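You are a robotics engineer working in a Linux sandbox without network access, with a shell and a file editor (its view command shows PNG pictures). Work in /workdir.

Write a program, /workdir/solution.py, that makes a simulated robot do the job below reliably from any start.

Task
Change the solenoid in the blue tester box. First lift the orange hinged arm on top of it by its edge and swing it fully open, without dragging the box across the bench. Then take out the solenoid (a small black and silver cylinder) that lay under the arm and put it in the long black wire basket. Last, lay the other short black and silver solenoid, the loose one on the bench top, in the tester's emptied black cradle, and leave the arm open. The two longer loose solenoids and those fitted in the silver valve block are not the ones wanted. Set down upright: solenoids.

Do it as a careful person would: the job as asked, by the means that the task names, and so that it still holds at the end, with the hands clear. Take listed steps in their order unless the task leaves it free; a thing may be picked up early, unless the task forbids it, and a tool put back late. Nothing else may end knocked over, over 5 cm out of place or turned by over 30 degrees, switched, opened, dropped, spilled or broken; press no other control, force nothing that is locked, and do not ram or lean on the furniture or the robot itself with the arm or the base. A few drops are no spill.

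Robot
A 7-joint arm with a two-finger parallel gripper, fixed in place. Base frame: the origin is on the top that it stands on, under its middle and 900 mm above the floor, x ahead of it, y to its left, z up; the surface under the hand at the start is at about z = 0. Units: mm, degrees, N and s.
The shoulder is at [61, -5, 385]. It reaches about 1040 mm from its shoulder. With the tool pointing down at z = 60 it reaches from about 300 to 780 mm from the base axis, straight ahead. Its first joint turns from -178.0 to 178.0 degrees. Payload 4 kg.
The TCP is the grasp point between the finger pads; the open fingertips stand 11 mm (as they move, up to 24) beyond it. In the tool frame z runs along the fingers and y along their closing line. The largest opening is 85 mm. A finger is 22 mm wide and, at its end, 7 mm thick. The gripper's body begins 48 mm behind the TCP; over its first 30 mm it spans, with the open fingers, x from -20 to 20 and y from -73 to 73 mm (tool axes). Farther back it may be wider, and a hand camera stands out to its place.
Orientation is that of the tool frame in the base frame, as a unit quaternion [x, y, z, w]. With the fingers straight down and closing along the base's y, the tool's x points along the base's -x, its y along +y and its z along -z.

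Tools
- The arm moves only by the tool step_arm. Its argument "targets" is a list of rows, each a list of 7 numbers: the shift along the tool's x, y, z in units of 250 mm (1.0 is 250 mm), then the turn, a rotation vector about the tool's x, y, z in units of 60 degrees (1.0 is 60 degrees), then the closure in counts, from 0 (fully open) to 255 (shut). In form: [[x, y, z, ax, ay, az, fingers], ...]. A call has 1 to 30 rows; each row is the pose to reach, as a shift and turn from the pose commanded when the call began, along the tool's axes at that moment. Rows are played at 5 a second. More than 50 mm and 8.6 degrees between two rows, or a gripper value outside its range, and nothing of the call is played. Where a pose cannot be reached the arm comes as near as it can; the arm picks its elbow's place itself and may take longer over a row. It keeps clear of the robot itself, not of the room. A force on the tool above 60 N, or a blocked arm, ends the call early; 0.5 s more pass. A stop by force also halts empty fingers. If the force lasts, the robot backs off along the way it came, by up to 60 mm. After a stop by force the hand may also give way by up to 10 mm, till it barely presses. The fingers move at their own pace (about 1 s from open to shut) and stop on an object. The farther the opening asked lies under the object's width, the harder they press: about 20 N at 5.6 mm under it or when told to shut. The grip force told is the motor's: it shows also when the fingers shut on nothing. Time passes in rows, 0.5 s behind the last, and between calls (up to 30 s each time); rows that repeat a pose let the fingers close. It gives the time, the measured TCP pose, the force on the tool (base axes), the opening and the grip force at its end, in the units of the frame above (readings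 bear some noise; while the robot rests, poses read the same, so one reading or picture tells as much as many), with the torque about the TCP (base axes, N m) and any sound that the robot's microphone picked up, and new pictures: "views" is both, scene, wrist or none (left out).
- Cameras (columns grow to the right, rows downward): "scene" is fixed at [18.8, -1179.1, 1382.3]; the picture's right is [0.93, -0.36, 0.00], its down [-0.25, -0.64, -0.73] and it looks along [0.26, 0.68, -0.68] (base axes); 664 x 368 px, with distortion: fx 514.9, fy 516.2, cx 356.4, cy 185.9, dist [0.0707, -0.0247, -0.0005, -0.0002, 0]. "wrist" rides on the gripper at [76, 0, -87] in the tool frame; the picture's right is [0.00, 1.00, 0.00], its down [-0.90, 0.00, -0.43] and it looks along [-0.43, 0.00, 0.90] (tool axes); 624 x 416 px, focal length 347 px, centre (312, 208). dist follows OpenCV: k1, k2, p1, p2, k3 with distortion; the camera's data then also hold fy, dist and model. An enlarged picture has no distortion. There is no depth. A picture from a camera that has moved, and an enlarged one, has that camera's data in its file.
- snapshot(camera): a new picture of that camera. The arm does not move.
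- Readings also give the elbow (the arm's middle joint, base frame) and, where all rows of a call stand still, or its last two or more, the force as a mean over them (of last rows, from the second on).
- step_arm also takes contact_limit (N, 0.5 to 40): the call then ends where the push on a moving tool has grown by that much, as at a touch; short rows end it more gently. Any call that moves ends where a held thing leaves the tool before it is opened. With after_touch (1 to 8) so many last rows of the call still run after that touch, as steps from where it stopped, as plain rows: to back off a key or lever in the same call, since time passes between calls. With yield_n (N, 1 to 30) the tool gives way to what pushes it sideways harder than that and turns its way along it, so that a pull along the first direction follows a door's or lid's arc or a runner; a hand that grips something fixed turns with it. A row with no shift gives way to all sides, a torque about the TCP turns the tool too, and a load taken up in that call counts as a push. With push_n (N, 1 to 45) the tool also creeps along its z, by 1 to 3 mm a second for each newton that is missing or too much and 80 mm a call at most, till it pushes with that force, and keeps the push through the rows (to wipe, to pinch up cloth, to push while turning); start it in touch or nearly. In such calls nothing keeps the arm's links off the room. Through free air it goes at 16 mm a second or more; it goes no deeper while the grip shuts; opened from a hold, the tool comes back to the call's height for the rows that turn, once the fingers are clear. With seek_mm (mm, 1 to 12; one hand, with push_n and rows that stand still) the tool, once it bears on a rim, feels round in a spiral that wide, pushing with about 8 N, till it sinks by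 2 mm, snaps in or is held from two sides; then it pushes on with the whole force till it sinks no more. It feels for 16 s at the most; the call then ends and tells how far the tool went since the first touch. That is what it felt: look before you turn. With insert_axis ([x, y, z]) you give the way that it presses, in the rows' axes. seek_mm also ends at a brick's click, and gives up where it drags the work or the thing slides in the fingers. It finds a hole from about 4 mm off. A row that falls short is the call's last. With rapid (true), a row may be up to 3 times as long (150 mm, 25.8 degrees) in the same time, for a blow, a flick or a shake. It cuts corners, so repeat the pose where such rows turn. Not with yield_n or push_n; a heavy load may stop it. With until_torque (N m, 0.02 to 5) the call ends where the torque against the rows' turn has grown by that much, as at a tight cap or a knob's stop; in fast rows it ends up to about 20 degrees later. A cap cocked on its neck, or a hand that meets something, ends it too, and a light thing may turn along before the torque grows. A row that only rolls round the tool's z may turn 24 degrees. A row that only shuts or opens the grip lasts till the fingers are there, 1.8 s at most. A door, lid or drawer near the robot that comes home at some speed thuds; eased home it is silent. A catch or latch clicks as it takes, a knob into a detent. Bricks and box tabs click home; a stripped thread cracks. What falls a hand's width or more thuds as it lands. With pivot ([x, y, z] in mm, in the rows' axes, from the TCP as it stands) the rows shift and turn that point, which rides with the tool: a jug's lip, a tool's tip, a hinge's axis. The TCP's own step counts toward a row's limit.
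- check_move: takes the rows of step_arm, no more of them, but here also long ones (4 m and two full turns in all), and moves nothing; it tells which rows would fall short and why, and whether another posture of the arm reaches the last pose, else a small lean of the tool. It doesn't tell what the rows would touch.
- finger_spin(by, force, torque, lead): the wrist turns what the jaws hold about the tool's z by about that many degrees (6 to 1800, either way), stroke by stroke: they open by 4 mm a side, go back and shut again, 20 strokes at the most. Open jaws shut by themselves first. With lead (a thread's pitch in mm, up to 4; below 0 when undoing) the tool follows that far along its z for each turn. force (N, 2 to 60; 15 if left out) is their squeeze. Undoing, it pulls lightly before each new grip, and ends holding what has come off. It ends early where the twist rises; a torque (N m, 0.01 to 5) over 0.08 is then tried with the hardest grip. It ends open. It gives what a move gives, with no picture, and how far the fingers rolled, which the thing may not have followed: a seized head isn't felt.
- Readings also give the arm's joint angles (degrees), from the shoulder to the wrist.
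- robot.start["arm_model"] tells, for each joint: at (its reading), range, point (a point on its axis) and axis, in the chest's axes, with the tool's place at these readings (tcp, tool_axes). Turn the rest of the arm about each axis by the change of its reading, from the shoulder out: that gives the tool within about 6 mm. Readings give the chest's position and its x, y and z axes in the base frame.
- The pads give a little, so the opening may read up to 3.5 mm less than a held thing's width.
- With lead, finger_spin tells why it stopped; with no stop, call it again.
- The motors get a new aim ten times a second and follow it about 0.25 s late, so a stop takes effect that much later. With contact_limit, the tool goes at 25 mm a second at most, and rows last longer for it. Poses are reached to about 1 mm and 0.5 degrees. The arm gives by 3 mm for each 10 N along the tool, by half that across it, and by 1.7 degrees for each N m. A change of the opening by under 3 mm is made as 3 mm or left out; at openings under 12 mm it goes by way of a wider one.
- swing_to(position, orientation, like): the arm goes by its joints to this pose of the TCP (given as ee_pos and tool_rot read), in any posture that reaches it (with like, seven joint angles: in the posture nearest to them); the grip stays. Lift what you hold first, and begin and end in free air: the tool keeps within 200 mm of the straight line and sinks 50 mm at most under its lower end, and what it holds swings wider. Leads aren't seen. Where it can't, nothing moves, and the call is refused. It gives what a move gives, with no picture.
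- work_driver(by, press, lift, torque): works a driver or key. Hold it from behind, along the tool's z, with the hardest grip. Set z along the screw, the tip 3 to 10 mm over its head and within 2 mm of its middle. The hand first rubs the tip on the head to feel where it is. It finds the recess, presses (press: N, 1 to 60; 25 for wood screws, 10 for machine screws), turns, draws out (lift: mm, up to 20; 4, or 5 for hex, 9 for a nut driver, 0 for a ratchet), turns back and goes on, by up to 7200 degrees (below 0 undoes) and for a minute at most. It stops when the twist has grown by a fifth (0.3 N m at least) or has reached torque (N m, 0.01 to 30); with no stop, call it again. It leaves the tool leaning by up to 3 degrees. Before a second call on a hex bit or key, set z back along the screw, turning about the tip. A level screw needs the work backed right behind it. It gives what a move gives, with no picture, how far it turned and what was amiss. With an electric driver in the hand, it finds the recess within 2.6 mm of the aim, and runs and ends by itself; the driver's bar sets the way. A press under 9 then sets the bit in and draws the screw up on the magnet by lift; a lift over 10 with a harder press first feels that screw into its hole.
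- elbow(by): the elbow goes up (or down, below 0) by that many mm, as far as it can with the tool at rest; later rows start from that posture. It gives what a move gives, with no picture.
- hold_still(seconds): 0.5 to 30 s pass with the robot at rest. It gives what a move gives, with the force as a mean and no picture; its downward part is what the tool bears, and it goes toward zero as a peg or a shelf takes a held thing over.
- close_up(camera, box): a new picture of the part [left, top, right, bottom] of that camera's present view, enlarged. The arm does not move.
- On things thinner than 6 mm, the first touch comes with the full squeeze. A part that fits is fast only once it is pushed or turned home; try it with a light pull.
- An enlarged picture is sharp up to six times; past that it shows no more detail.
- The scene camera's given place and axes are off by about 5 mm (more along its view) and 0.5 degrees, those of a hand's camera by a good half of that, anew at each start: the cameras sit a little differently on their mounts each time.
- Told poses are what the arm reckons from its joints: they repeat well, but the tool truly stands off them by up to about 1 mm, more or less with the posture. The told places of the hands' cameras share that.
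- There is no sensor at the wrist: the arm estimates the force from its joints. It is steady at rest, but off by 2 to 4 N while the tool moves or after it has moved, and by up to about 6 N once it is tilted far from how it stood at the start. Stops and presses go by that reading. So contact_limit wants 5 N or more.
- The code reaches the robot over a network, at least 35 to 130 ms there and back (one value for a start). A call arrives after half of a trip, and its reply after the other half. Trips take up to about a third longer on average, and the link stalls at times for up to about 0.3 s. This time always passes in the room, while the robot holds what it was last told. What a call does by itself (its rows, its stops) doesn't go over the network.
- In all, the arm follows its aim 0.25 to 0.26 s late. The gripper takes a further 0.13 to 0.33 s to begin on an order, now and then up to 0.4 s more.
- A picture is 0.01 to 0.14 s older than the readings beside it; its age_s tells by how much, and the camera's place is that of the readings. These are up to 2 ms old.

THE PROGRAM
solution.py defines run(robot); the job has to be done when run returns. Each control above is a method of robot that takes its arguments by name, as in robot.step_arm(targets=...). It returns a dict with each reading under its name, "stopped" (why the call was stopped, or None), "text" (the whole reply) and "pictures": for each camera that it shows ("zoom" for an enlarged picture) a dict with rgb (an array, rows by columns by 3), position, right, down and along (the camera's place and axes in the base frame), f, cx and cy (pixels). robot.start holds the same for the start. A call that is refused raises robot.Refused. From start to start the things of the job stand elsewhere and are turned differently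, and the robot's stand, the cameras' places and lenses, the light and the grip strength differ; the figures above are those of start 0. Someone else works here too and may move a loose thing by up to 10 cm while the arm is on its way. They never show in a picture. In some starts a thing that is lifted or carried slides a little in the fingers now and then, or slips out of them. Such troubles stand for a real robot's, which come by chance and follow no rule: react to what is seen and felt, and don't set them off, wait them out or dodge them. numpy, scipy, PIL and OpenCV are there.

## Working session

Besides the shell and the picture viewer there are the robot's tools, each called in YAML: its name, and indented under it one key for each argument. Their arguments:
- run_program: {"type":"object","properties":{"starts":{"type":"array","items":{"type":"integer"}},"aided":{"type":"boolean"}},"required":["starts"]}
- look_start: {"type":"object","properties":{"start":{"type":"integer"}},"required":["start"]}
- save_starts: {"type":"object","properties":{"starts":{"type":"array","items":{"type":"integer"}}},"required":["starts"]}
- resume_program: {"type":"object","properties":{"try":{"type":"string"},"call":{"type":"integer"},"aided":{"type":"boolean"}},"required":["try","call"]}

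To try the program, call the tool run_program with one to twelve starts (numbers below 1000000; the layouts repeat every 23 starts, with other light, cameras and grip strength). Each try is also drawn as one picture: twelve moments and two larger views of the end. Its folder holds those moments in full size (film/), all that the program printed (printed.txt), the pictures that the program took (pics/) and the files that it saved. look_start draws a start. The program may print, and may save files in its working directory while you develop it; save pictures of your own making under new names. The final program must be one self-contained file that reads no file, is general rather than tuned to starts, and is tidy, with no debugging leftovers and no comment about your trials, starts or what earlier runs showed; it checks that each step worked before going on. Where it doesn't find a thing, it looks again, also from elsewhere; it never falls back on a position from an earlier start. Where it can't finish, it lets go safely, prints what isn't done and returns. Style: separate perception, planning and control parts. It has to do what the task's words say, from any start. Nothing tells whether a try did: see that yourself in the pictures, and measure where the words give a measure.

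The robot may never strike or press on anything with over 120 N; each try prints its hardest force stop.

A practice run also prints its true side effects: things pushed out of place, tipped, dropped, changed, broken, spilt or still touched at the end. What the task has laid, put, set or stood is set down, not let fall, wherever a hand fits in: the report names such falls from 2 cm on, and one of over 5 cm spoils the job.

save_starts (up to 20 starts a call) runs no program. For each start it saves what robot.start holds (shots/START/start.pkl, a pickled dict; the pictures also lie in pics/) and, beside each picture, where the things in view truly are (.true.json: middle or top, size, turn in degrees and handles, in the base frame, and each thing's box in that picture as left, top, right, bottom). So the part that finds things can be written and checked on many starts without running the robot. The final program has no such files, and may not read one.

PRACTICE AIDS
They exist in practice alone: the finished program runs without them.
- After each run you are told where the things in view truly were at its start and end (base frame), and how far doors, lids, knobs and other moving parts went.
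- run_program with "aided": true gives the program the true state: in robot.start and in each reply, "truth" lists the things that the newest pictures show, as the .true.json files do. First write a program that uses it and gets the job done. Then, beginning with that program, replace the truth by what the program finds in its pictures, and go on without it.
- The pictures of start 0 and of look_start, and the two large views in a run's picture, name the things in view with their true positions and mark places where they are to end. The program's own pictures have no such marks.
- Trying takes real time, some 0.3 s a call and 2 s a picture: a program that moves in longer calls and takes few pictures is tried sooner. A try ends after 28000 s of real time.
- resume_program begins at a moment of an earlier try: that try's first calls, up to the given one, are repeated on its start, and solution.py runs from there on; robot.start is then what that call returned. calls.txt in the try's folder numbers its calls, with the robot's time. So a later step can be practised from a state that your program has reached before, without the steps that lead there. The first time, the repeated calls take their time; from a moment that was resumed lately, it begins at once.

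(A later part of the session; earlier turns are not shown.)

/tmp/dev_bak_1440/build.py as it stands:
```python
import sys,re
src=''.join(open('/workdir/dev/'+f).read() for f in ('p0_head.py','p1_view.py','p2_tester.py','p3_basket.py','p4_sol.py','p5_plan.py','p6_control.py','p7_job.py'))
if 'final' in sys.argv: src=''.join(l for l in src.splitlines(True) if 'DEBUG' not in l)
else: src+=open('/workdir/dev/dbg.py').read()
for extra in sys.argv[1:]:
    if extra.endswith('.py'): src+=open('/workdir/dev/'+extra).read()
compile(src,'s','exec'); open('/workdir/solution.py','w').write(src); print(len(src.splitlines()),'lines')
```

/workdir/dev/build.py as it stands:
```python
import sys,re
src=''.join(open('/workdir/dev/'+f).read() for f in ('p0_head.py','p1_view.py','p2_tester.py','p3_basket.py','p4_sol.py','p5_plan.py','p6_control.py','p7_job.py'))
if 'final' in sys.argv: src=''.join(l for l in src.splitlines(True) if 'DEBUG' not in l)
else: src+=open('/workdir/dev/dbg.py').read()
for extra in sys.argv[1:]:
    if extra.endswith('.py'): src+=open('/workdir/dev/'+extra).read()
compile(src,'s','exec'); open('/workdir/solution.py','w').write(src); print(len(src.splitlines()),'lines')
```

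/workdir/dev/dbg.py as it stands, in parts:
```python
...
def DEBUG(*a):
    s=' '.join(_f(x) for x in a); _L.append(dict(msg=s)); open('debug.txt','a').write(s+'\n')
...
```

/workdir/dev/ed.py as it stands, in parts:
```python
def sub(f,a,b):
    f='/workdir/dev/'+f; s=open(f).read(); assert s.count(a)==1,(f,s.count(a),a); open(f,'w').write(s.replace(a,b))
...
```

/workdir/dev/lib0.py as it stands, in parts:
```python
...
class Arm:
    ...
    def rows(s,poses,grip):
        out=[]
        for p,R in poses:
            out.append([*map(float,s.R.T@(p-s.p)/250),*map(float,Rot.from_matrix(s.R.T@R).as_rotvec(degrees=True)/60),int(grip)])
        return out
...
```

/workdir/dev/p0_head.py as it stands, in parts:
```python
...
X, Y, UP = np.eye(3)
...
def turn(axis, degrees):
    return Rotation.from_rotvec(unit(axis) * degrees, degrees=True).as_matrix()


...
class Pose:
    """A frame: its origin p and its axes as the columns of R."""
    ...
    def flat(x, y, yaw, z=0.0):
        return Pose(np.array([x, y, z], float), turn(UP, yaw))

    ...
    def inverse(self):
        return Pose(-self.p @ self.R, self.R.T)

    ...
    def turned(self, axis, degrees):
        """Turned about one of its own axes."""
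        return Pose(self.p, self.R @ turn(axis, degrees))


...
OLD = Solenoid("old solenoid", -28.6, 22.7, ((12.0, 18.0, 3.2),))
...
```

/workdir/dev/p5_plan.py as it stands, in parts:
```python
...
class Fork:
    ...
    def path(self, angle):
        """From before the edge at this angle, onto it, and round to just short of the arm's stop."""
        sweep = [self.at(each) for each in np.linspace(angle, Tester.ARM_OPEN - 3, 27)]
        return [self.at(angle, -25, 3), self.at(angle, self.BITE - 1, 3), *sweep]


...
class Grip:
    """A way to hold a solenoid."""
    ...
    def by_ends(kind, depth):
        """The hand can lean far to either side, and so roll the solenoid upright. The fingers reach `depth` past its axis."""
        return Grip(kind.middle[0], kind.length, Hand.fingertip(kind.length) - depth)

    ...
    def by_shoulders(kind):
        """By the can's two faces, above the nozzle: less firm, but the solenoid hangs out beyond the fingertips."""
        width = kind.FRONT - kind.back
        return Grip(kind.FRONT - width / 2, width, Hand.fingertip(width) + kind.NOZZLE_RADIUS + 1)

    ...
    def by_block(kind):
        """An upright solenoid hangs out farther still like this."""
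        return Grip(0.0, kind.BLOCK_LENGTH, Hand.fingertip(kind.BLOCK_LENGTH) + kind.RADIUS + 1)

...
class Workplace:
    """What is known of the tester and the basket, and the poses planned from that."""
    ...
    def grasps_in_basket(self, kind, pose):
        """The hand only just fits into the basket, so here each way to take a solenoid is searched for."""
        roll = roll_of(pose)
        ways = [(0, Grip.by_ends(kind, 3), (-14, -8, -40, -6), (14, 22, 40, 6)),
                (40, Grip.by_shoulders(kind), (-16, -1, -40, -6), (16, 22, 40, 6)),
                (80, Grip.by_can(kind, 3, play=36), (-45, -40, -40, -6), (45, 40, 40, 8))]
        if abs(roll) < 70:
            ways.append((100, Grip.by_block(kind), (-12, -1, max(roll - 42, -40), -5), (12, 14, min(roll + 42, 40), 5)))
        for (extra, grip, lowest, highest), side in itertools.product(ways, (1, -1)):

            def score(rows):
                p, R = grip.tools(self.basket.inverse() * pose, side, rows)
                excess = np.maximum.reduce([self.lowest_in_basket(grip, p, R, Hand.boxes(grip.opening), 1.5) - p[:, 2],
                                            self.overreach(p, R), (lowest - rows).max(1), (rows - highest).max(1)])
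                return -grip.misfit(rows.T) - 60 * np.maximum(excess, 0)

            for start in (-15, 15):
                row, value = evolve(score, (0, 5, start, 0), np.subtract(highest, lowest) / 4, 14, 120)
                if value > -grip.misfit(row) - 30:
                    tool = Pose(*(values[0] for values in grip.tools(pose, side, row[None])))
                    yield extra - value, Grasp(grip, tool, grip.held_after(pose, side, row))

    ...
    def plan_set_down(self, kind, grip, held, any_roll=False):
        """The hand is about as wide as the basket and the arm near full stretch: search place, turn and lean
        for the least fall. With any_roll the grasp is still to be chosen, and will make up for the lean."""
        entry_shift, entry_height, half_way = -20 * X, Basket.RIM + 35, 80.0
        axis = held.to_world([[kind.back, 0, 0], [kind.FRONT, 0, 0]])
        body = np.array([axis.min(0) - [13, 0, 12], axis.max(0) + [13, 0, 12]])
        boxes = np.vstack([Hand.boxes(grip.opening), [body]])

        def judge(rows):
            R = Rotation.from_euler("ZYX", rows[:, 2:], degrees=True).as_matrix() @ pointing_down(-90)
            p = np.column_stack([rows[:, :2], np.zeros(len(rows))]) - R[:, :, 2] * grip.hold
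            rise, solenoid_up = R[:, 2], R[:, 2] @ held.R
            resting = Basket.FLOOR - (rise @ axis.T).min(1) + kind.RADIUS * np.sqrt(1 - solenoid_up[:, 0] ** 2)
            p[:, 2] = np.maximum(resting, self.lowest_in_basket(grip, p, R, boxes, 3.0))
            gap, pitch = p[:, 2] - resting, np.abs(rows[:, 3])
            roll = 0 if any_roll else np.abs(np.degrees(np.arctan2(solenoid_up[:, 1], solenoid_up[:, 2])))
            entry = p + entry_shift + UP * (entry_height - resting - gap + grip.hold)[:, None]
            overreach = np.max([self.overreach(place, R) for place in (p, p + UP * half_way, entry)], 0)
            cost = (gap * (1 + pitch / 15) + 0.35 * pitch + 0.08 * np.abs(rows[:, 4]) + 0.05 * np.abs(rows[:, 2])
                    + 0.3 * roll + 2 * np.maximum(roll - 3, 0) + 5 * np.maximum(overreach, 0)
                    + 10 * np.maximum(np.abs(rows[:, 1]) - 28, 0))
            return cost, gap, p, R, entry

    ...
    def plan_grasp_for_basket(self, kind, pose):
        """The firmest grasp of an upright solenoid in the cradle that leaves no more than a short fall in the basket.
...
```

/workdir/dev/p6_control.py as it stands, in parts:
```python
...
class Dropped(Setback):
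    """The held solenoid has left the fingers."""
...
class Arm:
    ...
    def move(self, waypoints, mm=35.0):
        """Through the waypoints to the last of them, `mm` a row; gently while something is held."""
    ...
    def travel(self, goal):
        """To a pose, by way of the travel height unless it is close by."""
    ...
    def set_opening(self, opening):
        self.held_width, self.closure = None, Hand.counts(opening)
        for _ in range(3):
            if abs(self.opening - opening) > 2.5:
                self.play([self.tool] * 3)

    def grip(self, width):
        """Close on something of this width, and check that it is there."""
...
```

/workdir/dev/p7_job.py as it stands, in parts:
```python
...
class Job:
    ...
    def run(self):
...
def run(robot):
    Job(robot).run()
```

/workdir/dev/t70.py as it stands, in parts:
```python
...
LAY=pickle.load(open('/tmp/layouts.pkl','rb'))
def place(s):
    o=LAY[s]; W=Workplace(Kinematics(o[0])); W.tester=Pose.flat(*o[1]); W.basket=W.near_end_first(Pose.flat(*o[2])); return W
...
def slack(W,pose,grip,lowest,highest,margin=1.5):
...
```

```bash
cd /workdir/dev; export OMP_NUM_THREADS=1 OPENBLAS_NUM_THREADS=1; cat ed.py; cat fuzz.py; cp p5_plan.py bak/p5_plan_ctx.py; cat > t71.py <<'E'
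# where in the basket can a 30-degree rolled solenoid be regrasped? map per layout
from t70 import *
def one(a):
    s,x,y=a; W=place(s); k=OLD; out=[]
    for roll in (30,-30):
        pose=W.basket*Pose.flat(x,y,0,16.7).turned(X,roll)
        v=slack(W,pose,Grip.by_block(k),(-24,-6,max(roll-50,-40),-10),(24,16,min(roll+50,40),10))
        out.append(v>-0.5)
    return out
if __name__=='__main__':
    xs=range(-130,-29,20); ys=(-25,-5,15,30)
    for s in (1,2,3,4,6,8,11,14,16,17,18):
        with mp.Pool(2) as P: R=np.array(P.map(one,[(s,x,y) for y in ys for x in xs])).reshape(len(ys),len(xs),2)
        print(s,LAY[s][3][1:3],list(xs))
        for y,r in zip(ys,R): print('   %4d'%y,' '.join(''.join('#' if v else '.' for v in c) for c in r))
E
time python t71.py
```

```text
def sub(f,a,b):
    f='/workdir/dev/'+f; s=open(f).read(); assert s.count(a)==1,(f,s.count(a),a); open(f,'w').write(s.replace(a,b))
def between(f,a,z,b):
    f='/workdir/dev/'+f; s=open(f).read(); assert s.count(a)==1,(f,s.count(a),a); i=s.index(a); j=s.index(z,i+len(a)); open(f,'w').write(s[:i]+b+s[j:])

_play0=Arm.play; _job0=_run
def _run(robot):
    rng=np.random.default_rng(int(abs(robot.start['ee_pos'][0]*10+robot.start['ee_pos'][2]*1000))); job=Job(robot); left={OLD:2,NEW:3}
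    def play(self,poses,**options):
        if self.held_width is not None and not options and len(poses)>=9 and left[job.taken]>0 and rng.random()<0.8:
            k=int(rng.integers(1,len(poses)-3))
            if not job.place.in_basket(poses[min(k+2,len(poses)-1)].p):
                left[job.taken]-=1; here=self.tool; wide=Hand.counts(self.opening+12)
                rows=[[*(here.to_local(p.p)/250).tolist(),*(Rotation.from_matrix(here.R.T@p.R).as_rotvec(degrees=True)/60).tolist(),self.closure if i<k else wide] for i,p in enumerate(poses[:k+5])]
                self.reading=self.robot.step_arm(targets=rows,views='none'); self.closure=wide; self.held_width=None
                DEBUG('TESTDROP',job.taken.name,self.tool.p)
                raise Dropped('test drop')
        return _play0(self,poses,**options)
    Arm.play=play
    job.run()
1 [-105.5, -1.0] [-130, -110, -90, -70, -50, -30]
    -25 .. ## ## ## ## ##
     -5 .. ## ## ## ## ##
     15 .. ## ## ## ## ##
     30 .. ## ## ## ## ##
2 [-94.7, 22.6] [-130, -110, -90, -70, -50, -30]
    -25 .. .. ## ## ## ..
     -5 .. .. ## ## ## ##
     15 .. ## ## ## ## ##
     30 .. ## ## ## ## ##
3 [-80.3, 11.9] [-130, -110, -90, -70, -50, -30]
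    -25 .. .. .. .. .. ..
     -5 .. .. ## ## .. ..
     15 .. .. ## ## ## ..
     30 .. .. ## ## ## ..
4 [-98.7, 15.9] [-130, -110, -90, -70, -50, -30]
    -25 .. .. ## ## ## ..
     -5 .. .. ## ## ## ##
     15 .. ## ## ## ## ##
     30 .. ## ## ## ## ##
6 [-91.5, 25.1] [-130, -110, -90, -70, -50, -30]
    -25 .. .. .. .. .. ..
     -5 .. .. .. .. .. ..
     15 .. .. .. .. .. ..
     30 .. .. .. .. .. ..
8 [-65.6, 24.0] [-130, -110, -90, -70, -50, -30]
    -25 .. .. .. .. .. ..
     -5 .. .. .. .. .. ..
     15 .. .. .. .. .. ..
     30 .. .. .. .. .. ..
11 [-86.3, 3.0] [-130, -110, -90, -70, -50, -30]
    -25 .. .. .. ## ## ##
     -5 .. ## ## ## ## ##
     15 .. ## ## ## ## ##
     30 .. ## ## ## ## ##
14 [-90.9, 8.7] [-130, -110, -90, -70, -50, -30]
    -25 .. .. .. .. .. ..
     -5 .. .. ## ## ## ##
     15 .. ## ## ## ## ##
     30 .. ## ## ## ## ##
16 [-109.3, 9.8] [-130, -110, -90, -70, -50, -30]
    -25 .. .. ## ## ## ##
     -5 .. ## ## ## ## ##
     15 .. ## ## ## ## ##
     30 .. ## ## ## ## ##
17 [-68.6, 15.4] [-130, -110, -90, -70, -50, -30]
    -25 .. .. .. .. .. ..
     -5 .. .. .. .. .. ..
     15 .. .. .. .. .. ..
     30 .. .. .. .. .. ..
18 [-74.0, 17.2] [-130, -110, -90, -70, -50, -30]
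    -25 .. .. .. .. .. ..
     -5 .. .. .. .. .. ..
     15 .. .. .. .. .. ..
     30 .. .. .. .. .. ..
real	1m37.583s
user	3m3.235s
sys	0m0.356s
```

```bash
cd /workdir/dev; export OMP_NUM_THREADS=1 OPENBLAS_NUM_THREADS=1; cat > t72.py <<'E'
from t70 import *
import lg
def one(s):
    W=place(s); out=[]; lg.DEBUG=lambda *a: out.append(a)
    pose=W.tester*Pose.flat(10,0,0,91)
    g=W.plan_grasp_for_basket(OLD,pose)
    return s,out[-1][1:],g is not None
if __name__=='__main__':
    with mp.Pool(2) as P:
        for s,o,g in P.map(one,range(23)): print(s,round(o[0]),o[1],round(o[2],1),round(o[3],1),g,'   was',LAY[s][3][:7])
E
python - <<'E'
from ed import *
sub('p5_plan.py','''                    + 10 * np.maximum(np.abs(rows[:, 1]) - 28, 0))''','''                    + 10 * np.maximum(np.abs(rows[:, 1]) - 28, 0) + 0.2 * np.maximum(np.abs(rows[:, 0]) - 70, 0))''')
sub('p5_plan.py','''        ways = [(0, Grip.by_ends(kind, 3), (-14, -8, -40, -6), (14, 22, 40, 6)),
                (40, Grip.by_shoulders(kind), (-16, -1, -40, -6), (16, 22, 40, 6)),''','''        ways = [(0, Grip.by_ends(kind, 3), (-14, -8, -40, -7), (14, 22, 40, 7)),
                (40, Grip.by_shoulders(kind), (-20, -4, -40, -9), (20, 22, 40, 9)),''')
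sub('p5_plan.py','''(-12, -1, max(roll - 42, -40), -5), (12, 14, min(roll + 42, 40), 5)))''','''(-22, -5, max(roll - 48, -40), -9), (22, 16, min(roll + 48, 40), 9)))''')
E
time python t72.py
```

```text
0 51 [-29.7 -27.9   0.1   0.3  -8.4] 4.0 4.8 True    was [51.3, -62.0, -27.9, -0.3, 0.1, -8.2, 4.03]
1 10 [-67.7   2.6  -0.4  -0.    9.6] 0.0 0.8 True    was [10.0, -105.5, -1.0, -0.4, -0.1, 4.2, 0.0]
2 10 [-70.   15.6  -2.8  -6.2  16.9] 0.0 3.7 True    was [10.0, -94.7, 22.6, -8.9, -0.9, 16.7, 0.0]
3 10 [-67.4   9.   -0.5 -12.5  15.3] 0.0 5.6 True    was [10.0, -80.3, 11.9, -0.7, -13.8, 10.2, 0.0]
4 10 [-70.    6.9  -0.2  -7.6  13.8] 0.0 3.8 True    was [10.0, -98.7, 15.9, -0.1, -4.1, 11.9, 0.0]
5 10 [-69.2  -0.5   0.2   0.1  10.6] 0.0 0.9 True    was [10.0, -108.2, -0.3, -0.4, -0.1, 4.2, 0.0]
6 10 [-71.7  21.7  -0.5 -10.8  21.5] 3.1 11.3 True    was [10.0, -91.5, 25.1, -0.8, -2.0, 24.4, 5.46]
7 51 [-69.3 -17.2  -0.6  -9.2  -3.4] 1.8 6.4 True    was [51.3, -77.5, -24.5, -2.1, -9.5, -6.3, 1.05]
8 10 [-65.3  20.   -3.4 -23.4  13.8] 0.0 9.5 True    was [10.0, -65.6, 24.0, -5.7, -23.3, 15.5, 0.0]
9 10 [-69.1   7.1  -3.3  -6.1  13.8] 0.0 3.4 True    was [10.0, -57.9, -24.9, 1.5, -16.8, -6.1, 0.0]
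10 51 [-73.8 -22.6  -1.6  -0.9  -0.3] 4.5 6.0 True    was [51.3, -86.7, -21.1, 0.6, 0.1, -1.5, 3.98]
11 10 [-65.    7.8   0.2  -0.   14.1] 0.0 1.1 True    was [10.0, -86.3, 3.0, 0.2, -0.1, 10.9, 0.0]
12 51 [-70.4 -18.1   0.4  -1.    0. ] 4.5 5.3 True    was [51.3, -90.3, -16.5, -4.7, -1.6, -2.5, 2.76]
13 10 [-69.5  -4.9  -0.1 -11.6   6.8] 0.0 4.6 True    was [10.0, -93.9, 9.3, -3.5, -7.6, 8.3, 0.0]
14 10 [-65.9  12.9  -0.5   0.   15.2] 0.0 1.2 True    was [10.0, -90.9, 8.7, 1.4, -0.0, 13.4, 0.0]
15 10 [-69.    4.3   0.2   0.   12.9] 0.0 1.0 True    was [10.0, -108.0, 6.7, -0.0, 0.1, 9.4, 0.0]
16 10 [-69.7  13.7  -1.3   0.   16.4] 0.0 1.4 True    was [10.0, -109.3, 9.8, -0.1, 0.1, 10.6, 0.0]
17 10 [-65.9  20.6  -3.3 -23.5  14.2] 0.0 9.5 True    was [10.0, -68.6, 15.4, -3.9, -20.2, 15.8, 0.7]
18 10 [-69.    8.   -4.9 -17.2  12.6] 0.0 7.3 True    was [10.0, -74.0, 17.2, -0.0, -18.0, 11.4, 0.0]
19 10 [-42.   17.4   4.7  -0.1  18. ] 0.0 1.7 True    was [10.0, -26.8, 17.1, 4.8, 0.0, 18.2, 0.0]
20 51 [-67.7 -22.4  -0.1  -0.3  -3.6] 3.0 3.4 True    was [51.3, -87.5, -23.0, 3.0, 0.4, -5.8, 1.69]
21 10 [-68.7  -4.1  -0.3   0.1   8.9] 0.0 0.8 True    was [51.3, -92.3, -11.5, -1.1, -3.0, -0.3, 3.83]
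22 10 [-69.2   7.6  -1.9  -6.9  15. ] 0.0 3.7 True    was [10.0, -97.2, 10.4, -3.6, -3.9, 11.0, 0.0]
real	0m17.914s
user	0m31.224s
sys	0m0.309s
```

```bash
cd /workdir/dev; export OMP_NUM_THREADS=1 OPENBLAS_NUM_THREADS=1; python - <<'E'
from ed import *
sub('p5_plan.py','''search place, turn and lean
        for the least fall. With any_roll''','''search place, turn and lean
        for the least fall, well clear of the basket's end. With any_roll''')
E
grep -n "well clear" -A1 p5_plan.py
cat > dropb.py <<'E'

_g0=Workplace.plan_grasp_for_basket; _first=[1]; _drop=[1]
def _g(self,kind,pose):
    grasp=_g0(self,kind,pose)
    if _first:
        _first.pop(); side=1 if (pose.R[:,0]@self.tester.R[:,0])<0 else -1; lean=grasp.set_down.lean
        held=grasp.grip.held(side,lean-30 if lean>3 else lean+30); return replace(grasp,tool=pose*held.inverse(),held=held)
    return grasp
Workplace.plan_grasp_for_basket=_g
_go0=Job.go_over_basket
def _go(self,kind):
    if _drop:
        _drop.pop(); rng=np.random.default_rng(int(abs(self.arm.first_tool.p[0]*10+self.arm.first_tool.p[2]*1000)))
        self.arm.travel(self.grasp.set_down.path[0])
        t=self.arm.tool; goal=Pose(t.p+self.place.basket.R@[rng.uniform(-8,3),rng.uniform(-12,3),0],turn(UP,rng.uniform(-20,20))@t.R)
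        with contextlib.suppress(Setback): self.arm.move([goal])
        self.arm.set_opening(self.grasp.grip.opening); DEBUG('TESTDROP')
        raise Dropped('test drop')
    return _go0(self,kind)
Job.go_over_basket=_go
def _run(robot):
    job=Job(robot); job.steps=job.steps[:2]; job.run()
E
python build.py dropb.py
```

```text
478:        for the least fall, well clear of the basket's end. With any_roll the grasp is still to be chosen, and will make up for the lean."""
479-        entry_shift, entry_height, half_way = -20 * X, Basket.RIM + 35, 80.0
2180 lines
```

run_program:
  starts: [1,2,3,4,5,9,11,13,14,16,21,22]
  aided: true

```text
start 1: the program ran to its end; ended at 117 s after 55 calls; force stops 0; side effects: spare solenoid was dropped, not set down; picture: runs/039_start1/film.png
truly, at the start (base frame, mm): probe arm middle [526.0, 74.0, 115.0], turned to 0.1 degrees (shut -9.0, open 106.0); spare solenoid middle [515.0, 51.0, 94.0], turned -45.0 degrees; mesh basket top [868.0, -75.0, 5.0], turned -57.0 degrees; lock-up solenoid middle [219.0, -417.0, 16.0], turned -57.0 degrees; tester cradle top [509.0, 57.0, 79.0], turned -45.0 degrees; solenoid tester middle [509.0, 57.0, 60.0], turned -45.0 degrees; steel parts dish middle [438.0, -170.0, 21.0], turned -45.0 degrees; test key middle [509.0, -57.0, 35.0], slid to -0.0 (shut 0.0, open 2.0); tester on key middle [480.0, -29.0, 35.0], slid to -0.0 (shut 0.0, open 2.0); servo cover middle [339.0, -85.0, 6.0], turned -45.0 degrees; spacer sleeve middle [659.0, -364.0, 4.0], turned -45.0 degrees; valve body bolt middle [708.0, -300.0, 4.0], turned 175.0 degrees; valve body bolt middle [703.0, -314.0, 4.0], turned 178.0 degrees; valve body bolt middle [700.0, -334.0, 4.0], turned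 -156.0 degrees; valve body bolt middle [701.0, -346.0, 4.0], turned 176.0 degrees
truly, at the end (base frame, mm): probe arm middle [564.0, 112.0, 152.0], turned to 106.0 degrees (shut -9.0, open 106.0); spare solenoid middle [862.0, -86.0, 15.0], turned -57.0 degrees; mesh basket top [868.0, -75.0, 5.0], turned -57.0 degrees; lock-up solenoid middle [219.0, -417.0, 16.0], turned -57.0 degrees; tester cradle top [509.0, 57.0, 79.0], turned -45.0 degrees; solenoid tester middle [509.0, 57.0, 60.0], turned -45.0 degrees; mesh basket middle [868.0, -75.0, 72.0], turned -57.0 degrees; valve body bolt middle [708.0, -300.0, 4.0], turned 175.0 degrees; valve body bolt middle [703.0, -314.0, 4.0], turned 178.0 degrees; valve body bolt middle [700.0, -334.0, 4.0], turned -156.0 degrees; valve body bolt middle [701.0, -346.0, 4.0], turned 176.0 degrees; solenoid tester plug middle [688.0, 292.0, 200.0], turned -45.0 degrees; filter cover middle [1201.0, -331.0, 263.0], turned -51.0 degrees
truly, parts that move: probe arm turns from -9 (shut) to 106 (open) degrees: 0.1 at the start, 0.1 to 106 on the way, 106 at the end; test key slides from 0 (shut) to 2 (open) mm: -0 at the start, -0 to -0 on the way, -0 at the end; tester on key slides from 0 (shut) to 2 (open) mm: -0 at the start, -0 to -0 on the way, -0 at the end
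Trying again: test drop.
Not done: turn the old solenoid upright (it lies in the basket where the hand cannot take it).

start 2: the program did not end by itself; ended at 171 s after 86 calls; force stops 0; side effects: spare solenoid was dropped, not set down; picture: runs/039_start2/film.png
truly, at the start (base frame, mm): probe arm middle [526.0, 74.0, 115.0], turned to 0.1 degrees (shut -9.0, open 106.0); spare solenoid middle [515.0, 51.0, 94.0], turned -45.0 degrees; mesh basket top [920.0, -75.0, 5.0], turned -38.0 degrees; lock-up solenoid middle [302.0, -225.0, 16.0], turned 80.0 degrees; tester cradle top [509.0, 57.0, 79.0], turned -45.0 degrees; solenoid tester middle [509.0, 57.0, 60.0], turned -45.0 degrees; test key middle [509.0, -57.0, 35.0], slid to -0.0 (shut 0.0, open 2.0); tester on key middle [480.0, -29.0, 35.0], slid to -0.0 (shut 0.0, open 2.0); solenoid tester plug middle [688.0, 292.0, 200.0], turned -45.0 degrees; steel parts dish middle [438.0, -170.0, 21.0], turned -45.0 degrees; solenoid tester cord middle [628.0, 229.0, 38.0]; servo cover middle [339.0, -85.0, 6.0], turned -45.0 degrees; funnel middle [240.0, 14.0, 63.0], turned -45.0 degrees
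truly, at the end (base frame, mm): probe arm middle [564.0, 112.0, 152.0], turned to 106.0 degrees (shut -9.0, open 106.0); spare solenoid middle [794.0, -14.0, 18.0], turned 171.0 degrees; mesh basket top [918.0, -74.0, 5.0], turned -38.0 degrees; lock-up solenoid middle [302.0, -225.0, 16.0], turned 80.0 degrees; tester cradle top [509.0, 57.0, 79.0], turned -45.0 degrees; solenoid tester middle [509.0, 57.0, 60.0], turned -45.0 degrees; tester on key middle [480.0, -29.0, 35.0], slid to -0.0 (shut 0.0, open 2.0); test key middle [509.0, -57.0, 35.0], slid to -0.0 (shut 0.0, open 2.0); solenoid tester plug middle [688.0, 292.0, 200.0], turned -45.0 degrees; solenoid tester cord middle [628.0, 229.0, 38.0]; servo cover middle [339.0, -85.0, 6.0], turned -45.0 degrees; steel parts dish middle [438.0, -170.0, 21.0], turned -45.0 degrees; bath heat key middle [280.0, 224.0, 45.0], slid to -0.0 (shut 0.0, open 2.0); funnel middle [240.0, 14.0, 63.0], turned -45.0 degrees; bath start key middle [252.0, 252.0, 45.0], slid to -0.0 (shut 0.0, open 2.0); bath lid middle [276.0, 361.0, 205.0], turned -45.0 degrees
truly, parts that move: probe arm turns from -9 (shut) to 106 (open) degrees: 0.1 at the start, 0.1 to 106 on the way, 106 at the end; test key slides from 0 (shut) to 2 (open) mm: -0 at the start, -0 to -0 on the way, -0 at the end; tester on key slides from 0 (shut) to 2 (open) mm: -0 at the start, -0 to -0 on the way, -0 at the end; bath heat key slides from 0 (shut) to 2 (open) mm: -0 at the start, -0 to -0 on the way, -0 at the end; bath start key slides from 0 (shut) to 2 (open) mm: -0 at the start, -0 to -0 on the way, -0 at the end
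Trying again: test drop.

start 3: the program ran to its end; ended at 427 s after 203 calls; force stops 0; side effects: none; picture: runs/039_start3/film.png
truly, at the start (base frame, mm): probe arm middle [562.0, 109.0, 115.0], turned to 0.1 degrees (shut -9.0, open 106.0); spare solenoid middle [550.0, 86.0, 94.0], turned -45.0 degrees; mesh basket top [952.0, -55.0, 5.0], turned 149.0 degrees; lock-up solenoid middle [218.0, -317.0, 16.0], turned -9.0 degrees; tester cradle top [544.0, 92.0, 79.0], turned -45.0 degrees; solenoid tester middle [544.0, 92.0, 60.0], turned -45.0 degrees; steel parts dish middle [474.0, -134.0, 21.0], turned -45.0 degrees
truly, at the end (base frame, mm): probe arm middle [600.0, 147.0, 152.0], turned to 106.0 degrees (shut -9.0, open 106.0); spare solenoid middle [892.0, -14.0, 19.0], turned -35.0 degrees; mesh basket top [952.0, -55.0, 5.0], turned 149.0 degrees; lock-up solenoid middle [218.0, -317.0, 16.0], turned -9.0 degrees; tester cradle top [544.0, 92.0, 79.0], turned -45.0 degrees; solenoid tester middle [544.0, 92.0, 60.0], turned -45.0 degrees; mesh basket middle [952.0, -55.0, 72.0], turned 149.0 degrees; filter cover middle [1236.0, -295.0, 263.0], turned -51.0 degrees; solenoid tester plug middle [723.0, 328.0, 200.0], turned -45.0 degrees
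truly, parts that move: probe arm turns from -9 (shut) to 106 (open) degrees: 0.1 at the start, 0.1 to 106 on the way, 106 at the end; tester on key slides from 0 (shut) to 2 (open) mm: -0 at the start, -0 to -0 on the way, -0 at the end; test key slides from 0 (shut) to 2 (open) mm: -0 at the start, -0 to -0 on the way, -0 at the end; pliers handle turns from 0 (shut) to 24 (open) degrees: -0 at the start, -0 to -0 on the way, -0 at the end
Trying again: the solenoid slipped out of the fingers.
Trying again: the solenoid slipped out of the fingers.
Trying again: the solenoid slipped out of the fingers.
Done: the old solenoid is in the basket, the new one in the cradle, and the orange arm is open.

start 4: the program ran to its end; ended at 148 s after 70 calls; force stops 0; side effects: spare solenoid was dropped, not set down; picture: runs/039_start4/film.png
truly, at the start (base frame, mm): probe arm middle [597.0, 74.0, 115.0], turned to 0.1 degrees (shut -9.0, open 106.0); spare solenoid middle [586.0, 51.0, 94.0], turned -45.0 degrees; mesh basket top [916.0, -106.0, 5.0], turned -30.0 degrees; lock-up solenoid middle [294.0, -270.0, 16.0], turned -81.0 degrees; tester cradle top [580.0, 57.0, 79.0], turned -45.0 degrees; solenoid tester middle [580.0, 57.0, 60.0], turned -45.0 degrees; tester on key middle [551.0, -29.0, 35.0], slid to -0.0 (shut 0.0, open 2.0); test key middle [579.0, -57.0, 35.0], slid to -0.0 (shut 0.0, open 2.0); steel parts dish middle [509.0, -170.0, 21.0], turned -45.0 degrees
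truly, at the end (base frame, mm): probe arm middle [635.0, 112.0, 152.0], turned to 106.0 degrees (shut -9.0, open 106.0); spare solenoid middle [957.0, -97.0, 15.0], turned 129.0 degrees; mesh basket top [916.0, -107.0, 5.0], turned -30.0 degrees; lock-up solenoid middle [294.0, -270.0, 16.0], turned -81.0 degrees; tester cradle top [580.0, 57.0, 79.0], turned -45.0 degrees; solenoid tester middle [580.0, 57.0, 60.0], turned -45.0 degrees; mesh basket middle [916.0, -107.0, 72.0], turned -30.0 degrees; valve body bolt middle [779.0, -300.0, 4.0], turned 175.0 degrees; valve body bolt middle [773.0, -314.0, 4.0], turned 178.0 degrees; valve body bolt middle [770.0, -334.0, 4.0], turned -156.0 degrees; valve body bolt middle [772.0, -346.0, 4.0], turned 176.0 degrees; test key middle [579.0, -57.0, 35.0], slid to -0.0 (shut 0.0, open 2.0); spacer sleeve middle [730.0, -364.0, 4.0], turned -45.0 degrees; tester on key middle [551.0, -29.0, 35.0], slid to -0.0 (shut 0.0, open 2.0); solenoid tester plug middle [759.0, 292.0, 200.0], turned -45.0 degrees
truly, parts that move: probe arm turns from -9 (shut) to 106 (open) degrees: 0.1 at the start, 0.1 to 106 on the way, 106 at the end; tester on key slides from 0 (shut) to 2 (open) mm: -0 at the start, -0 to -0 on the way, -0 at the end; test key slides from 0 (shut) to 2 (open) mm: -0 at the start, -0 to -0 on the way, -0 at the end; bath heat key slides from 0 (shut) to 2 (open) mm: -0 at the start, -0 to -0 on the way, -0 at the end
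Trying again: test drop.
Not done: turn the old solenoid upright (it lies in the basket where the hand cannot take it).

start 5: the program ran to its end; ended at 415 s after 235 calls; force stops 0; side effects: spare solenoid was dropped, not set down; picture: runs/039_start5/film.png
truly, at the start (base frame, mm): probe arm middle [455.0, 215.0, 115.0], turned to 0.1 degrees (shut -9.0, open 106.0); spare solenoid middle [444.0, 192.0, 94.0], turned -45.0 degrees; mesh basket top [875.0, 51.0, 5.0], turned -42.0 degrees; lock-up solenoid middle [350.0, -166.0, 16.0], turned -55.0 degrees; tester cradle top [438.0, 198.0, 79.0], turned -45.0 degrees; solenoid tester middle [438.0, 198.0, 60.0], turned -45.0 degrees; steel parts dish middle [368.0, -28.0, 21.0], turned -45.0 degrees; test key middle [438.0, 84.0, 35.0], slid to -0.0 (shut 0.0, open 2.0); tester on key middle [410.0, 113.0, 35.0], slid to -0.0 (shut 0.0, open 2.0)
truly, at the end (base frame, mm): probe arm middle [494.0, 254.0, 152.0], turned to 106.0 degrees (shut -9.0, open 106.0); spare solenoid middle [895.0, 66.0, 15.0], turned 99.0 degrees; mesh basket top [874.0, 50.0, 5.0], turned -42.0 degrees; lock-up solenoid middle [350.0, -166.0, 16.0], turned -55.0 degrees; tester cradle top [438.0, 198.0, 79.0], turned -45.0 degrees; solenoid tester middle [438.0, 198.0, 60.0], turned -45.0 degrees; bath lid middle [205.0, 502.0, 205.0], turned -45.0 degrees; bath start key middle [181.0, 393.0, 45.0], slid to -0.0 (shut 0.0, open 2.0); ultrasonic bath middle [205.0, 502.0, 93.0], turned -45.0 degrees; measuring jug middle [-14.0, 608.0, 73.0], turned 45.0 degrees; bath heat key middle [209.0, 365.0, 45.0], slid to -0.0 (shut 0.0, open 2.0); lid middle [134.0, 771.0, 216.0], turned -45.0 degrees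; paint brush middle [14.0, 339.0, 8.0], turned -40.0 degrees; ultrasonic bath plug middle [419.0, 632.0, 270.0], turned -45.0 degrees; pump hub bush middle [-170.0, 523.0, 45.0], slid to 0.0 (shut 0.0, open 15.0)
truly, parts that move: probe arm turns from -9 (shut) to 106 (open) degrees: 0.1 at the start, 0.1 to 106 on the way, 106 at the end; test key slides from 0 (shut) to 2 (open) mm: -0 at the start, -0 to -0 on the way, -0 at the end; tester on key slides from 0 (shut) to 2 (open) mm: -0 at the start, -0 to -0 on the way, -0 at the end; bath heat key slides from 0 (shut) to 2 (open) mm: -0 at the start, -0 to -0 on the way, -0 at the end; bath start key slides from 0 (shut) to 2 (open) mm: -0 at the start, -0 to -0 on the way, -0 at the end; press lever turns from 0 (shut) to 126 (open) degrees: -0 at the start, -0 to -0 on the way, -0 at the end; press ram slides from 0 (shut) to 45 (open) mm: -0 at the start, -0 to -0 on the way, -0 at the end; slotted anvil turns from 0 (shut) to 360 (open) degrees: 0 at the start, 0 to 0 on the way, 0 at the end
Trying again: test drop.
Not done: turn the old solenoid upright (it lies in the basket where the hand cannot take it).

start 9: the program ran to its end; ended at 456 s after 255 calls; force stops 0; side effects: spare solenoid was dropped, not set down; picture: runs/039_start9/film.png
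truly, at the start (base frame, mm): probe arm middle [562.0, 109.0, 115.0], turned to 0.1 degrees (shut -9.0, open 106.0); spare solenoid middle [550.0, 86.0, 94.0], turned -45.0 degrees; mesh basket top [914.0, -107.0, 5.0], turned 147.0 degrees; lock-up solenoid middle [503.0, -326.0, 16.0], turned -50.0 degrees; tester cradle top [544.0, 92.0, 79.0], turned -45.0 degrees; solenoid tester middle [544.0, 92.0, 60.0], turned -45.0 degrees; bath lid middle [311.0, 396.0, 205.0], turned -45.0 degrees; ultrasonic bath plug middle [525.0, 525.0, 270.0], turned -45.0 degrees; bath heat key middle [316.0, 259.0, 45.0], slid to -0.0 (shut 0.0, open 2.0); solenoid tester plug middle [723.0, 327.0, 200.0], turned -45.0 degrees; bath start key middle [287.0, 287.0, 45.0], slid to -0.0 (shut 0.0, open 2.0)
truly, at the end (base frame, mm): probe arm middle [600.0, 147.0, 152.0], turned to 106.0 degrees (shut -9.0, open 106.0); spare solenoid middle [905.0, -122.0, 16.0], turned 106.0 degrees; mesh basket top [914.0, -107.0, 5.0], turned 147.0 degrees; lock-up solenoid middle [503.0, -326.0, 16.0], turned -50.0 degrees; tester cradle top [544.0, 92.0, 79.0], turned -45.0 degrees; solenoid tester middle [544.0, 92.0, 60.0], turned -45.0 degrees; press lever middle [42.0, 706.0, 370.0], turned to -0.0 degrees (shut 0.0, open 126.0); bath lid middle [311.0, 396.0, 205.0], turned -45.0 degrees; press ram middle [-57.0, 693.0, 233.0], slid to -0.0 (shut 0.0, open 45.0); measuring jug middle [92.0, 502.0, 73.0], turned 45.0 degrees; lid middle [240.0, 665.0, 216.0], turned -45.0 degrees; pump hub bush middle [-64.0, 417.0, 45.0], slid to 0.0 (shut 0.0, open 15.0); pump hub middle [-64.0, 417.0, 20.0], turned -45.0 degrees; sun gear bush middle [-163.0, 488.0, 45.0], slid to 0.0 (shut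 0.0, open 15.0); gearbox fluid bottle middle [240.0, 665.0, 112.0], turned -45.0 degrees; ultrasonic bath middle [311.0, 396.0, 93.0], turned -45.0 degrees
truly, parts that move: probe arm turns from -9 (shut) to 106 (open) degrees: 0.1 at the start, 0.1 to 106 on the way, 106 at the end; bath heat key slides from 0 (shut) to 2 (open) mm: -0 at the start, -0 to -0 on the way, -0 at the end; bath start key slides from 0 (shut) to 2 (open) mm: -0 at the start, -0 to -0 on the way, -0 at the end; tester on key slides from 0 (shut) to 2 (open) mm: -0 at the start, -0 to -0 on the way, -0 at the end; test key slides from 0 (shut) to 2 (open) mm: -0 at the start, -0 to -0 on the way, -0 at the end; press lever turns from 0 (shut) to 126 (open) degrees: -0 at the start, -0 to -0 on the way, -0 at the end; press ram slides from 0 (shut) to 45 (open) mm: -0 at the start, -0 to -0 on the way, -0 at the end; pump hub bush slides from 0 (shut) to 15 (open) mm: 0 at the start, 0 to 0 on the way, 0 at the end
Trying again: test drop.
Not done: turn the old solenoid upright (it lies in the basket where the hand cannot take it).

start 11: the program ran to its end; ended at 402 s after 232 calls; force stops 0; side effects: spare solenoid was dropped, not set down; picture: runs/039_start11/film.png
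truly, at the start (base frame, mm): probe arm middle [526.0, 74.0, 115.0], turned to 0.1 degrees (shut -9.0, open 106.0); spare solenoid middle [515.0, 51.0, 94.0], turned -45.0 degrees; lock-up solenoid middle [346.0, -534.0, 16.0], turned -33.0 degrees; tester cradle top [509.0, 57.0, 79.0], turned -45.0 degrees; solenoid tester middle [509.0, 57.0, 60.0], turned -45.0 degrees; steel parts dish middle [438.0, -170.0, 21.0], turned -45.0 degrees
truly, at the end (base frame, mm): probe arm middle [564.0, 112.0, 152.0], turned to 106.0 degrees (shut -9.0, open 106.0); spare solenoid middle [799.0, 66.0, 20.0], turned -87.0 degrees; lock-up solenoid middle [346.0, -534.0, 16.0], turned -33.0 degrees; tester cradle top [509.0, 57.0, 79.0], turned -45.0 degrees; solenoid tester middle [509.0, 57.0, 60.0], turned -45.0 degrees; press lever middle [6.0, 671.0, 370.0], turned to -0.0 degrees (shut 0.0, open 126.0); lid middle [205.0, 629.0, 216.0], turned -45.0 degrees; bath lid middle [276.0, 361.0, 205.0], turned -45.0 degrees; press ram middle [-92.0, 658.0, 233.0], slid to -0.0 (shut 0.0, open 45.0); measuring jug middle [56.0, 467.0, 73.0], turned 45.0 degrees; pump hub bush middle [-99.0, 382.0, 45.0], slid to 0.0 (shut 0.0, open 15.0); gearbox fluid bottle middle [205.0, 629.0, 112.0], turned -45.0 degrees; ultrasonic bath middle [276.0, 361.0, 93.0], turned -45.0 degrees; pump hub middle [-99.0, 382.0, 20.0], turned -45.0 degrees; sun gear bush middle [-198.0, 452.0, 45.0], slid to 0.0 (shut 0.0, open 15.0); ultrasonic bath plug middle [490.0, 490.0, 270.0], turned -45.0 degrees
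truly, parts that move: probe arm turns from -9 (shut) to 106 (open) degrees: 0.1 at the start, 0.1 to 106 on the way, 106 at the end; tester on key slides from 0 (shut) to 2 (open) mm: -0 at the start, -0 to -0 on the way, -0 at the end; test key slides from 0 (shut) to 2 (open) mm: -0 at the start, -0 to -0 on the way, -0 at the end; press lever turns from 0 (shut) to 126 (open) degrees: -0 at the start, -0 to -0 on the way, -0 at the end; press ram slides from 0 (shut) to 45 (open) mm: -0 at the start, -0 to -0 on the way, -0 at the end; pump hub bush slides from 0 (shut) to 15 (open) mm: 0 at the start, 0 to 0 on the way, 0 at the end; sun gear bush slides from 0 (shut) to 15 (open) mm: 0 at the start, 0 to 0 on the way, 0 at the end
Trying again: test drop.
Not done: check the old solenoid (it went into the basket, but is not to be seen there).

start 13: the program ran to its end; ended at 427 s after 250 calls; force stops 0; side effects: spare solenoid was dropped, not set down; picture: runs/039_start13/film.png
truly, at the start (base frame, mm): probe arm middle [562.0, 39.0, 115.0], turned to 0.1 degrees (shut -9.0, open 106.0); spare solenoid middle [550.0, 15.0, 94.0], turned -45.0 degrees; mesh basket top [914.0, -174.0, 5.0], turned -30.0 degrees; lock-up solenoid middle [202.0, -391.0, 16.0], turned 91.0 degrees; tester cradle top [544.0, 21.0, 79.0], turned -45.0 degrees; solenoid tester middle [544.0, 21.0, 60.0], turned -45.0 degrees; steel parts dish middle [474.0, -205.0, 21.0], turned -45.0 degrees; servo cover middle [375.0, -120.0, 6.0], turned -45.0 degrees
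truly, at the end (base frame, mm): probe arm middle [600.0, 77.0, 152.0], turned to 106.0 degrees (shut -9.0, open 106.0); spare solenoid middle [791.0, -67.0, 30.0], turned -102.0 degrees; mesh basket top [914.0, -173.0, 5.0], turned -30.0 degrees; lock-up solenoid middle [202.0, -391.0, 16.0], turned 91.0 degrees; tester cradle top [544.0, 21.0, 79.0], turned -45.0 degrees; solenoid tester middle [544.0, 21.0, 60.0], turned -45.0 degrees; press lever middle [42.0, 636.0, 370.0], turned to -0.0 degrees (shut 0.0, open 126.0); press ram middle [-57.0, 622.0, 233.0], slid to -0.0 (shut 0.0, open 45.0); lid middle [240.0, 594.0, 216.0], turned -45.0 degrees; measuring jug middle [92.0, 431.0, 73.0], turned 45.0 degrees; bath lid middle [311.0, 325.0, 205.0], turned -45.0 degrees; pump hub bush middle [-64.0, 346.0, 45.0], slid to 0.0 (shut 0.0, open 15.0); gearbox fluid bottle middle [240.0, 594.0, 112.0], turned -45.0 degrees; pump hub middle [-64.0, 346.0, 20.0], turned -45.0 degrees; sun gear bush middle [-163.0, 417.0, 45.0], slid to 0.0 (shut 0.0, open 15.0); slotted anvil middle [-56.0, 624.0, 41.0], turned to 0.0 degrees (shut 0.0, open 360.0)
truly, parts that move: probe arm turns from -9 (shut) to 106 (open) degrees: 0.1 at the start, 0.1 to 106 on the way, 106 at the end; tester on key slides from 0 (shut) to 2 (open) mm: -0 at the start, -0 to -0 on the way, -0 at the end; test key slides from 0 (shut) to 2 (open) mm: -0 at the start, -0 to -0 on the way, -0 at the end; press lever turns from 0 (shut) to 126 (open) degrees: -0 at the start, -0 to -0 on the way, -0 at the end; press ram slides from 0 (shut) to 45 (open) mm: -0 at the start, -0 to -0 on the way, -0 at the end; pump hub bush slides from 0 (shut) to 15 (open) mm: 0 at the start, 0 to 0 on the way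, 0 at the end; slotted anvil turns from 0 (shut) to 360 (open) degrees: 0 at the start, 0 to 0 on the way, 0 at the end; sun gear bush slides from 0 (shut) to 15 (open) mm: 0 at the start, 0 to 0 on the way, 0 at the end
Trying again: the fingers met something beside the old solenoid.
Trying again: test drop.
Not done: check the old solenoid (it went into the basket, but is not to be seen there).

start 14: the program ran to its end; ended at 146 s after 71 calls; force stops 0; side effects: spare solenoid was dropped, not set down; picture: runs/039_start14/film.png
truly, at the start (base frame, mm): probe arm middle [526.0, 74.0, 115.0], turned to 0.1 degrees (shut -9.0, open 106.0); spare solenoid middle [515.0, 51.0, 94.0], turned -45.0 degrees; mesh basket top [875.0, -109.0, 5.0], turned 104.0 degrees; lock-up solenoid middle [421.0, -365.0, 16.0], turned 90.0 degrees; tester cradle top [509.0, 57.0, 79.0], turned -45.0 degrees; solenoid tester middle [509.0, 57.0, 60.0], turned -45.0 degrees; steel parts dish middle [438.0, -170.0, 21.0], turned -45.0 degrees
truly, at the end (base frame, mm): probe arm middle [564.0, 112.0, 152.0], turned to 106.0 degrees (shut -9.0, open 106.0); spare solenoid middle [858.0, -167.0, 18.0], turned 107.0 degrees; mesh basket top [875.0, -109.0, 5.0], turned 104.0 degrees; lock-up solenoid middle [421.0, -365.0, 16.0], turned 90.0 degrees; tester cradle top [509.0, 57.0, 79.0], turned -45.0 degrees; solenoid tester middle [509.0, 57.0, 60.0], turned -45.0 degrees; mesh basket middle [875.0, -109.0, 72.0], turned 104.0 degrees; valve body bolt middle [708.0, -300.0, 4.0], turned 175.0 degrees; valve body bolt middle [703.0, -314.0, 4.0], turned 178.0 degrees; valve body bolt middle [700.0, -334.0, 4.0], turned -156.0 degrees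; valve body bolt middle [701.0, -346.0, 4.0], turned 176.0 degrees; filter cover middle [1201.0, -331.0, 263.0], turned -51.0 degrees; spacer sleeve middle [659.0, -364.0, 4.0], turned -45.0 degrees; test key middle [509.0, -57.0, 35.0], slid to -0.0 (shut 0.0, open 2.0); solenoid tester plug middle [688.0, 292.0, 200.0], turned -45.0 degrees
truly, parts that move: probe arm turns from -9 (shut) to 106 (open) degrees: 0.1 at the start, 0.1 to 106 on the way, 106 at the end; tester on key slides from 0 (shut) to 2 (open) mm: -0 at the start, -0 to -0 on the way, -0 at the end; test key slides from 0 (shut) to 2 (open) mm: -0 at the start, -0 to -0 on the way, -0 at the end
Trying again: test drop.
Not done: turn the old solenoid upright (it lies in the basket where the hand cannot take it).

start 16: the program ran to its end; ended at 229 s after 110 calls; force stops 0; side effects: spare solenoid was dropped, not set down; picture: runs/039_start16/film.png
truly, at the start (base frame, mm): probe arm middle [456.0, 144.0, 115.0], turned to 0.1 degrees (shut -9.0, open 106.0); spare solenoid middle [444.0, 121.0, 94.0], turned -45.0 degrees; mesh basket top [898.0, -28.0, 5.0], turned -46.0 degrees; lock-up solenoid middle [269.0, -396.0, 16.0], turned -16.0 degrees; tester cradle top [438.0, 127.0, 79.0], turned -45.0 degrees; solenoid tester middle [438.0, 127.0, 60.0], turned -45.0 degrees; bath lid middle [205.0, 431.0, 205.0], turned -45.0 degrees; solenoid tester plug middle [617.0, 363.0, 200.0], turned -45.0 degrees; ultrasonic bath middle [205.0, 431.0, 93.0], turned -45.0 degrees; ultrasonic bath cord middle [376.0, 544.0, 68.0]; solenoid tester cord middle [558.0, 299.0, 38.0]; funnel middle [170.0, 85.0, 63.0], turned -45.0 degrees
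truly, at the end (base frame, mm): probe arm middle [494.0, 183.0, 152.0], turned to 106.0 degrees (shut -9.0, open 106.0); spare solenoid middle [886.0, -57.0, 15.0], turned -66.0 degrees; mesh basket top [898.0, -28.0, 5.0], turned -46.0 degrees; lock-up solenoid middle [269.0, -396.0, 16.0], turned -16.0 degrees; tester cradle top [438.0, 127.0, 79.0], turned -45.0 degrees; solenoid tester middle [438.0, 127.0, 60.0], turned -45.0 degrees; mesh basket middle [898.0, -28.0, 72.0], turned -46.0 degrees; filter cover middle [1130.0, -260.0, 263.0], turned -51.0 degrees
truly, parts that move: probe arm turns from -9 (shut) to 106 (open) degrees: 0.1 at the start, 0.1 to 106 on the way, 106 at the end; tester on key slides from 0 (shut) to 2 (open) mm: -0 at the start, -0 to -0 on the way, -0 at the end; test key slides from 0 (shut) to 2 (open) mm: -0 at the start, -0 to -0 on the way, -0 at the end
Trying again: the solenoid slipped out of the fingers.
Trying again: test drop.
Not done: turn the old solenoid upright (it lies in the basket where the hand cannot take it).

start 21: the program ran to its end; ended at 247 s after 124 calls; force stops 0; side effects: spare solenoid was dropped, not set down; picture: runs/039_start21/film.png
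truly, at the start (base frame, mm): probe arm middle [562.0, 39.0, 115.0], turned to 0.1 degrees (shut -9.0, open 106.0); spare solenoid middle [550.0, 15.0, 94.0], turned -45.0 degrees; lock-up solenoid middle [376.0, -497.0, 16.0], turned -130.0 degrees; tester cradle top [544.0, 21.0, 79.0], turned -45.0 degrees; solenoid tester middle [544.0, 21.0, 60.0], turned -45.0 degrees; steel parts dish middle [474.0, -205.0, 21.0], turned -45.0 degrees
truly, at the end (base frame, mm): probe arm middle [600.0, 77.0, 152.0], turned to 106.0 degrees (shut -9.0, open 106.0); spare solenoid middle [913.0, -132.0, 19.0], turned -42.0 degrees; mesh basket top [870.0, -45.0, 5.0], turned 137.0 degrees; lock-up solenoid middle [376.0, -497.0, 16.0], turned -130.0 degrees; tester cradle top [544.0, 21.0, 79.0], turned -45.0 degrees; solenoid tester middle [544.0, 21.0, 60.0], turned -45.0 degrees; mesh basket middle [870.0, -45.0, 72.0], turned 137.0 degrees; solenoid tester plug middle [723.0, 257.0, 200.0], turned -45.0 degrees; test key middle [544.0, -92.0, 35.0], slid to -0.0 (shut 0.0, open 2.0); solenoid tester cord middle [664.0, 193.0, 38.0]; valve body bolt middle [743.0, -335.0, 4.0], turned 175.0 degrees; valve body bolt middle [738.0, -349.0, 4.0], turned 178.0 degrees; valve body bolt middle [735.0, -369.0, 4.0], turned -156.0 degrees; valve body bolt middle [737.0, -381.0, 4.0], turned 176.0 degrees
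truly, parts that move: probe arm turns from -9 (shut) to 106 (open) degrees: 0.1 at the start, 0.1 to 106 on the way, 106 at the end; tester on key slides from 0 (shut) to 2 (open) mm: -0 at the start, -0 to -0 on the way, -0 at the end; test key slides from 0 (shut) to 2 (open) mm: -0 at the start, -0 to -0 on the way, -0 at the end
Trying again: the fingers met something beside the old solenoid.
Trying again: test drop.
The old solenoid fell into the basket; it lies upright there.
Done: the old solenoid is in the basket, the new one in the cradle, and the orange arm is open.

start 22: the program ran to its end; ended at 158 s after 75 calls; force stops 0; side effects: spare solenoid was dropped, not set down; picture: runs/039_start22/film.png
truly, at the start (base frame, mm): probe arm middle [370.0, 474.0, 115.0], turned to 0.1 degrees (shut -9.0, open 106.0); spare solenoid middle [378.0, 450.0, 94.0], turned 0.0 degrees; mesh basket top [779.0, 474.0, 5.0], turned -171.0 degrees; lock-up solenoid middle [367.0, 100.0, 16.0], turned -127.0 degrees; tester cradle top [370.0, 450.0, 79.0], turned 0.0 degrees; solenoid tester middle [370.0, 450.0, 60.0], turned 0.0 degrees; tester on key middle [410.0, 369.0, 35.0], slid to -0.0 (shut 0.0, open 2.0); test key middle [450.0, 369.0, 35.0], slid to -0.0 (shut 0.0, open 2.0)
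truly, at the end (base frame, mm): probe arm middle [370.0, 528.0, 152.0], turned to 106.0 degrees (shut -9.0, open 106.0); spare solenoid middle [837.0, 477.0, 15.0], turned 177.0 degrees; mesh basket top [779.0, 474.0, 5.0], turned -171.0 degrees; lock-up solenoid middle [367.0, 100.0, 16.0], turned -127.0 degrees; tester cradle top [370.0, 450.0, 79.0], turned 0.0 degrees; solenoid tester middle [370.0, 450.0, 60.0], turned 0.0 degrees; mesh basket middle [779.0, 474.0, 72.0], turned -171.0 degrees; valve body bolt middle [763.0, 339.0, 4.0], turned -140.0 degrees; valve body bolt middle [769.0, 325.0, 4.0], turned -137.0 degrees; valve body bolt middle [781.0, 308.0, 4.0], turned -111.0 degrees; valve body bolt middle [790.0, 301.0, 4.0], turned -139.0 degrees; spacer sleeve middle [773.0, 259.0, 4.0], turned 0.0 degrees; test key middle [450.0, 369.0, 35.0], slid to -0.0 (shut 0.0, open 2.0); ring pliers middle [878.0, 194.0, 6.0], turned 0.0 degrees; tester on key middle [410.0, 369.0, 35.0], slid to -0.0 (shut 0.0, open 2.0); pliers handle middle [926.0, 181.0, 6.0], turned to -0.0 degrees (shut 0.0, open 24.0)
truly, parts that move: probe arm turns from -9 (shut) to 106 (open) degrees: 0.1 at the start, 0.1 to 106 on the way, 106 at the end; tester on key slides from 0 (shut) to 2 (open) mm: -0 at the start, -0 to -0 on the way, -0 at the end; test key slides from 0 (shut) to 2 (open) mm: -0 at the start, -0 to -0 on the way, -0 at the end; bath heat key slides from 0 (shut) to 2 (open) mm: -0 at the start, -0 to -0 on the way, -0 at the end; bath start key slides from 0 (shut) to 2 (open) mm: -0 at the start, -0 to -0 on the way, -0 at the end; pliers handle turns from 0 (shut) to 24 (open) degrees: -0 at the start, -0 to -0 on the way, -0 at the end
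Trying again: the hand met something.
Trying again: test drop.
Not done: turn the old solenoid upright (it lies in the basket where the hand cannot take it).
```

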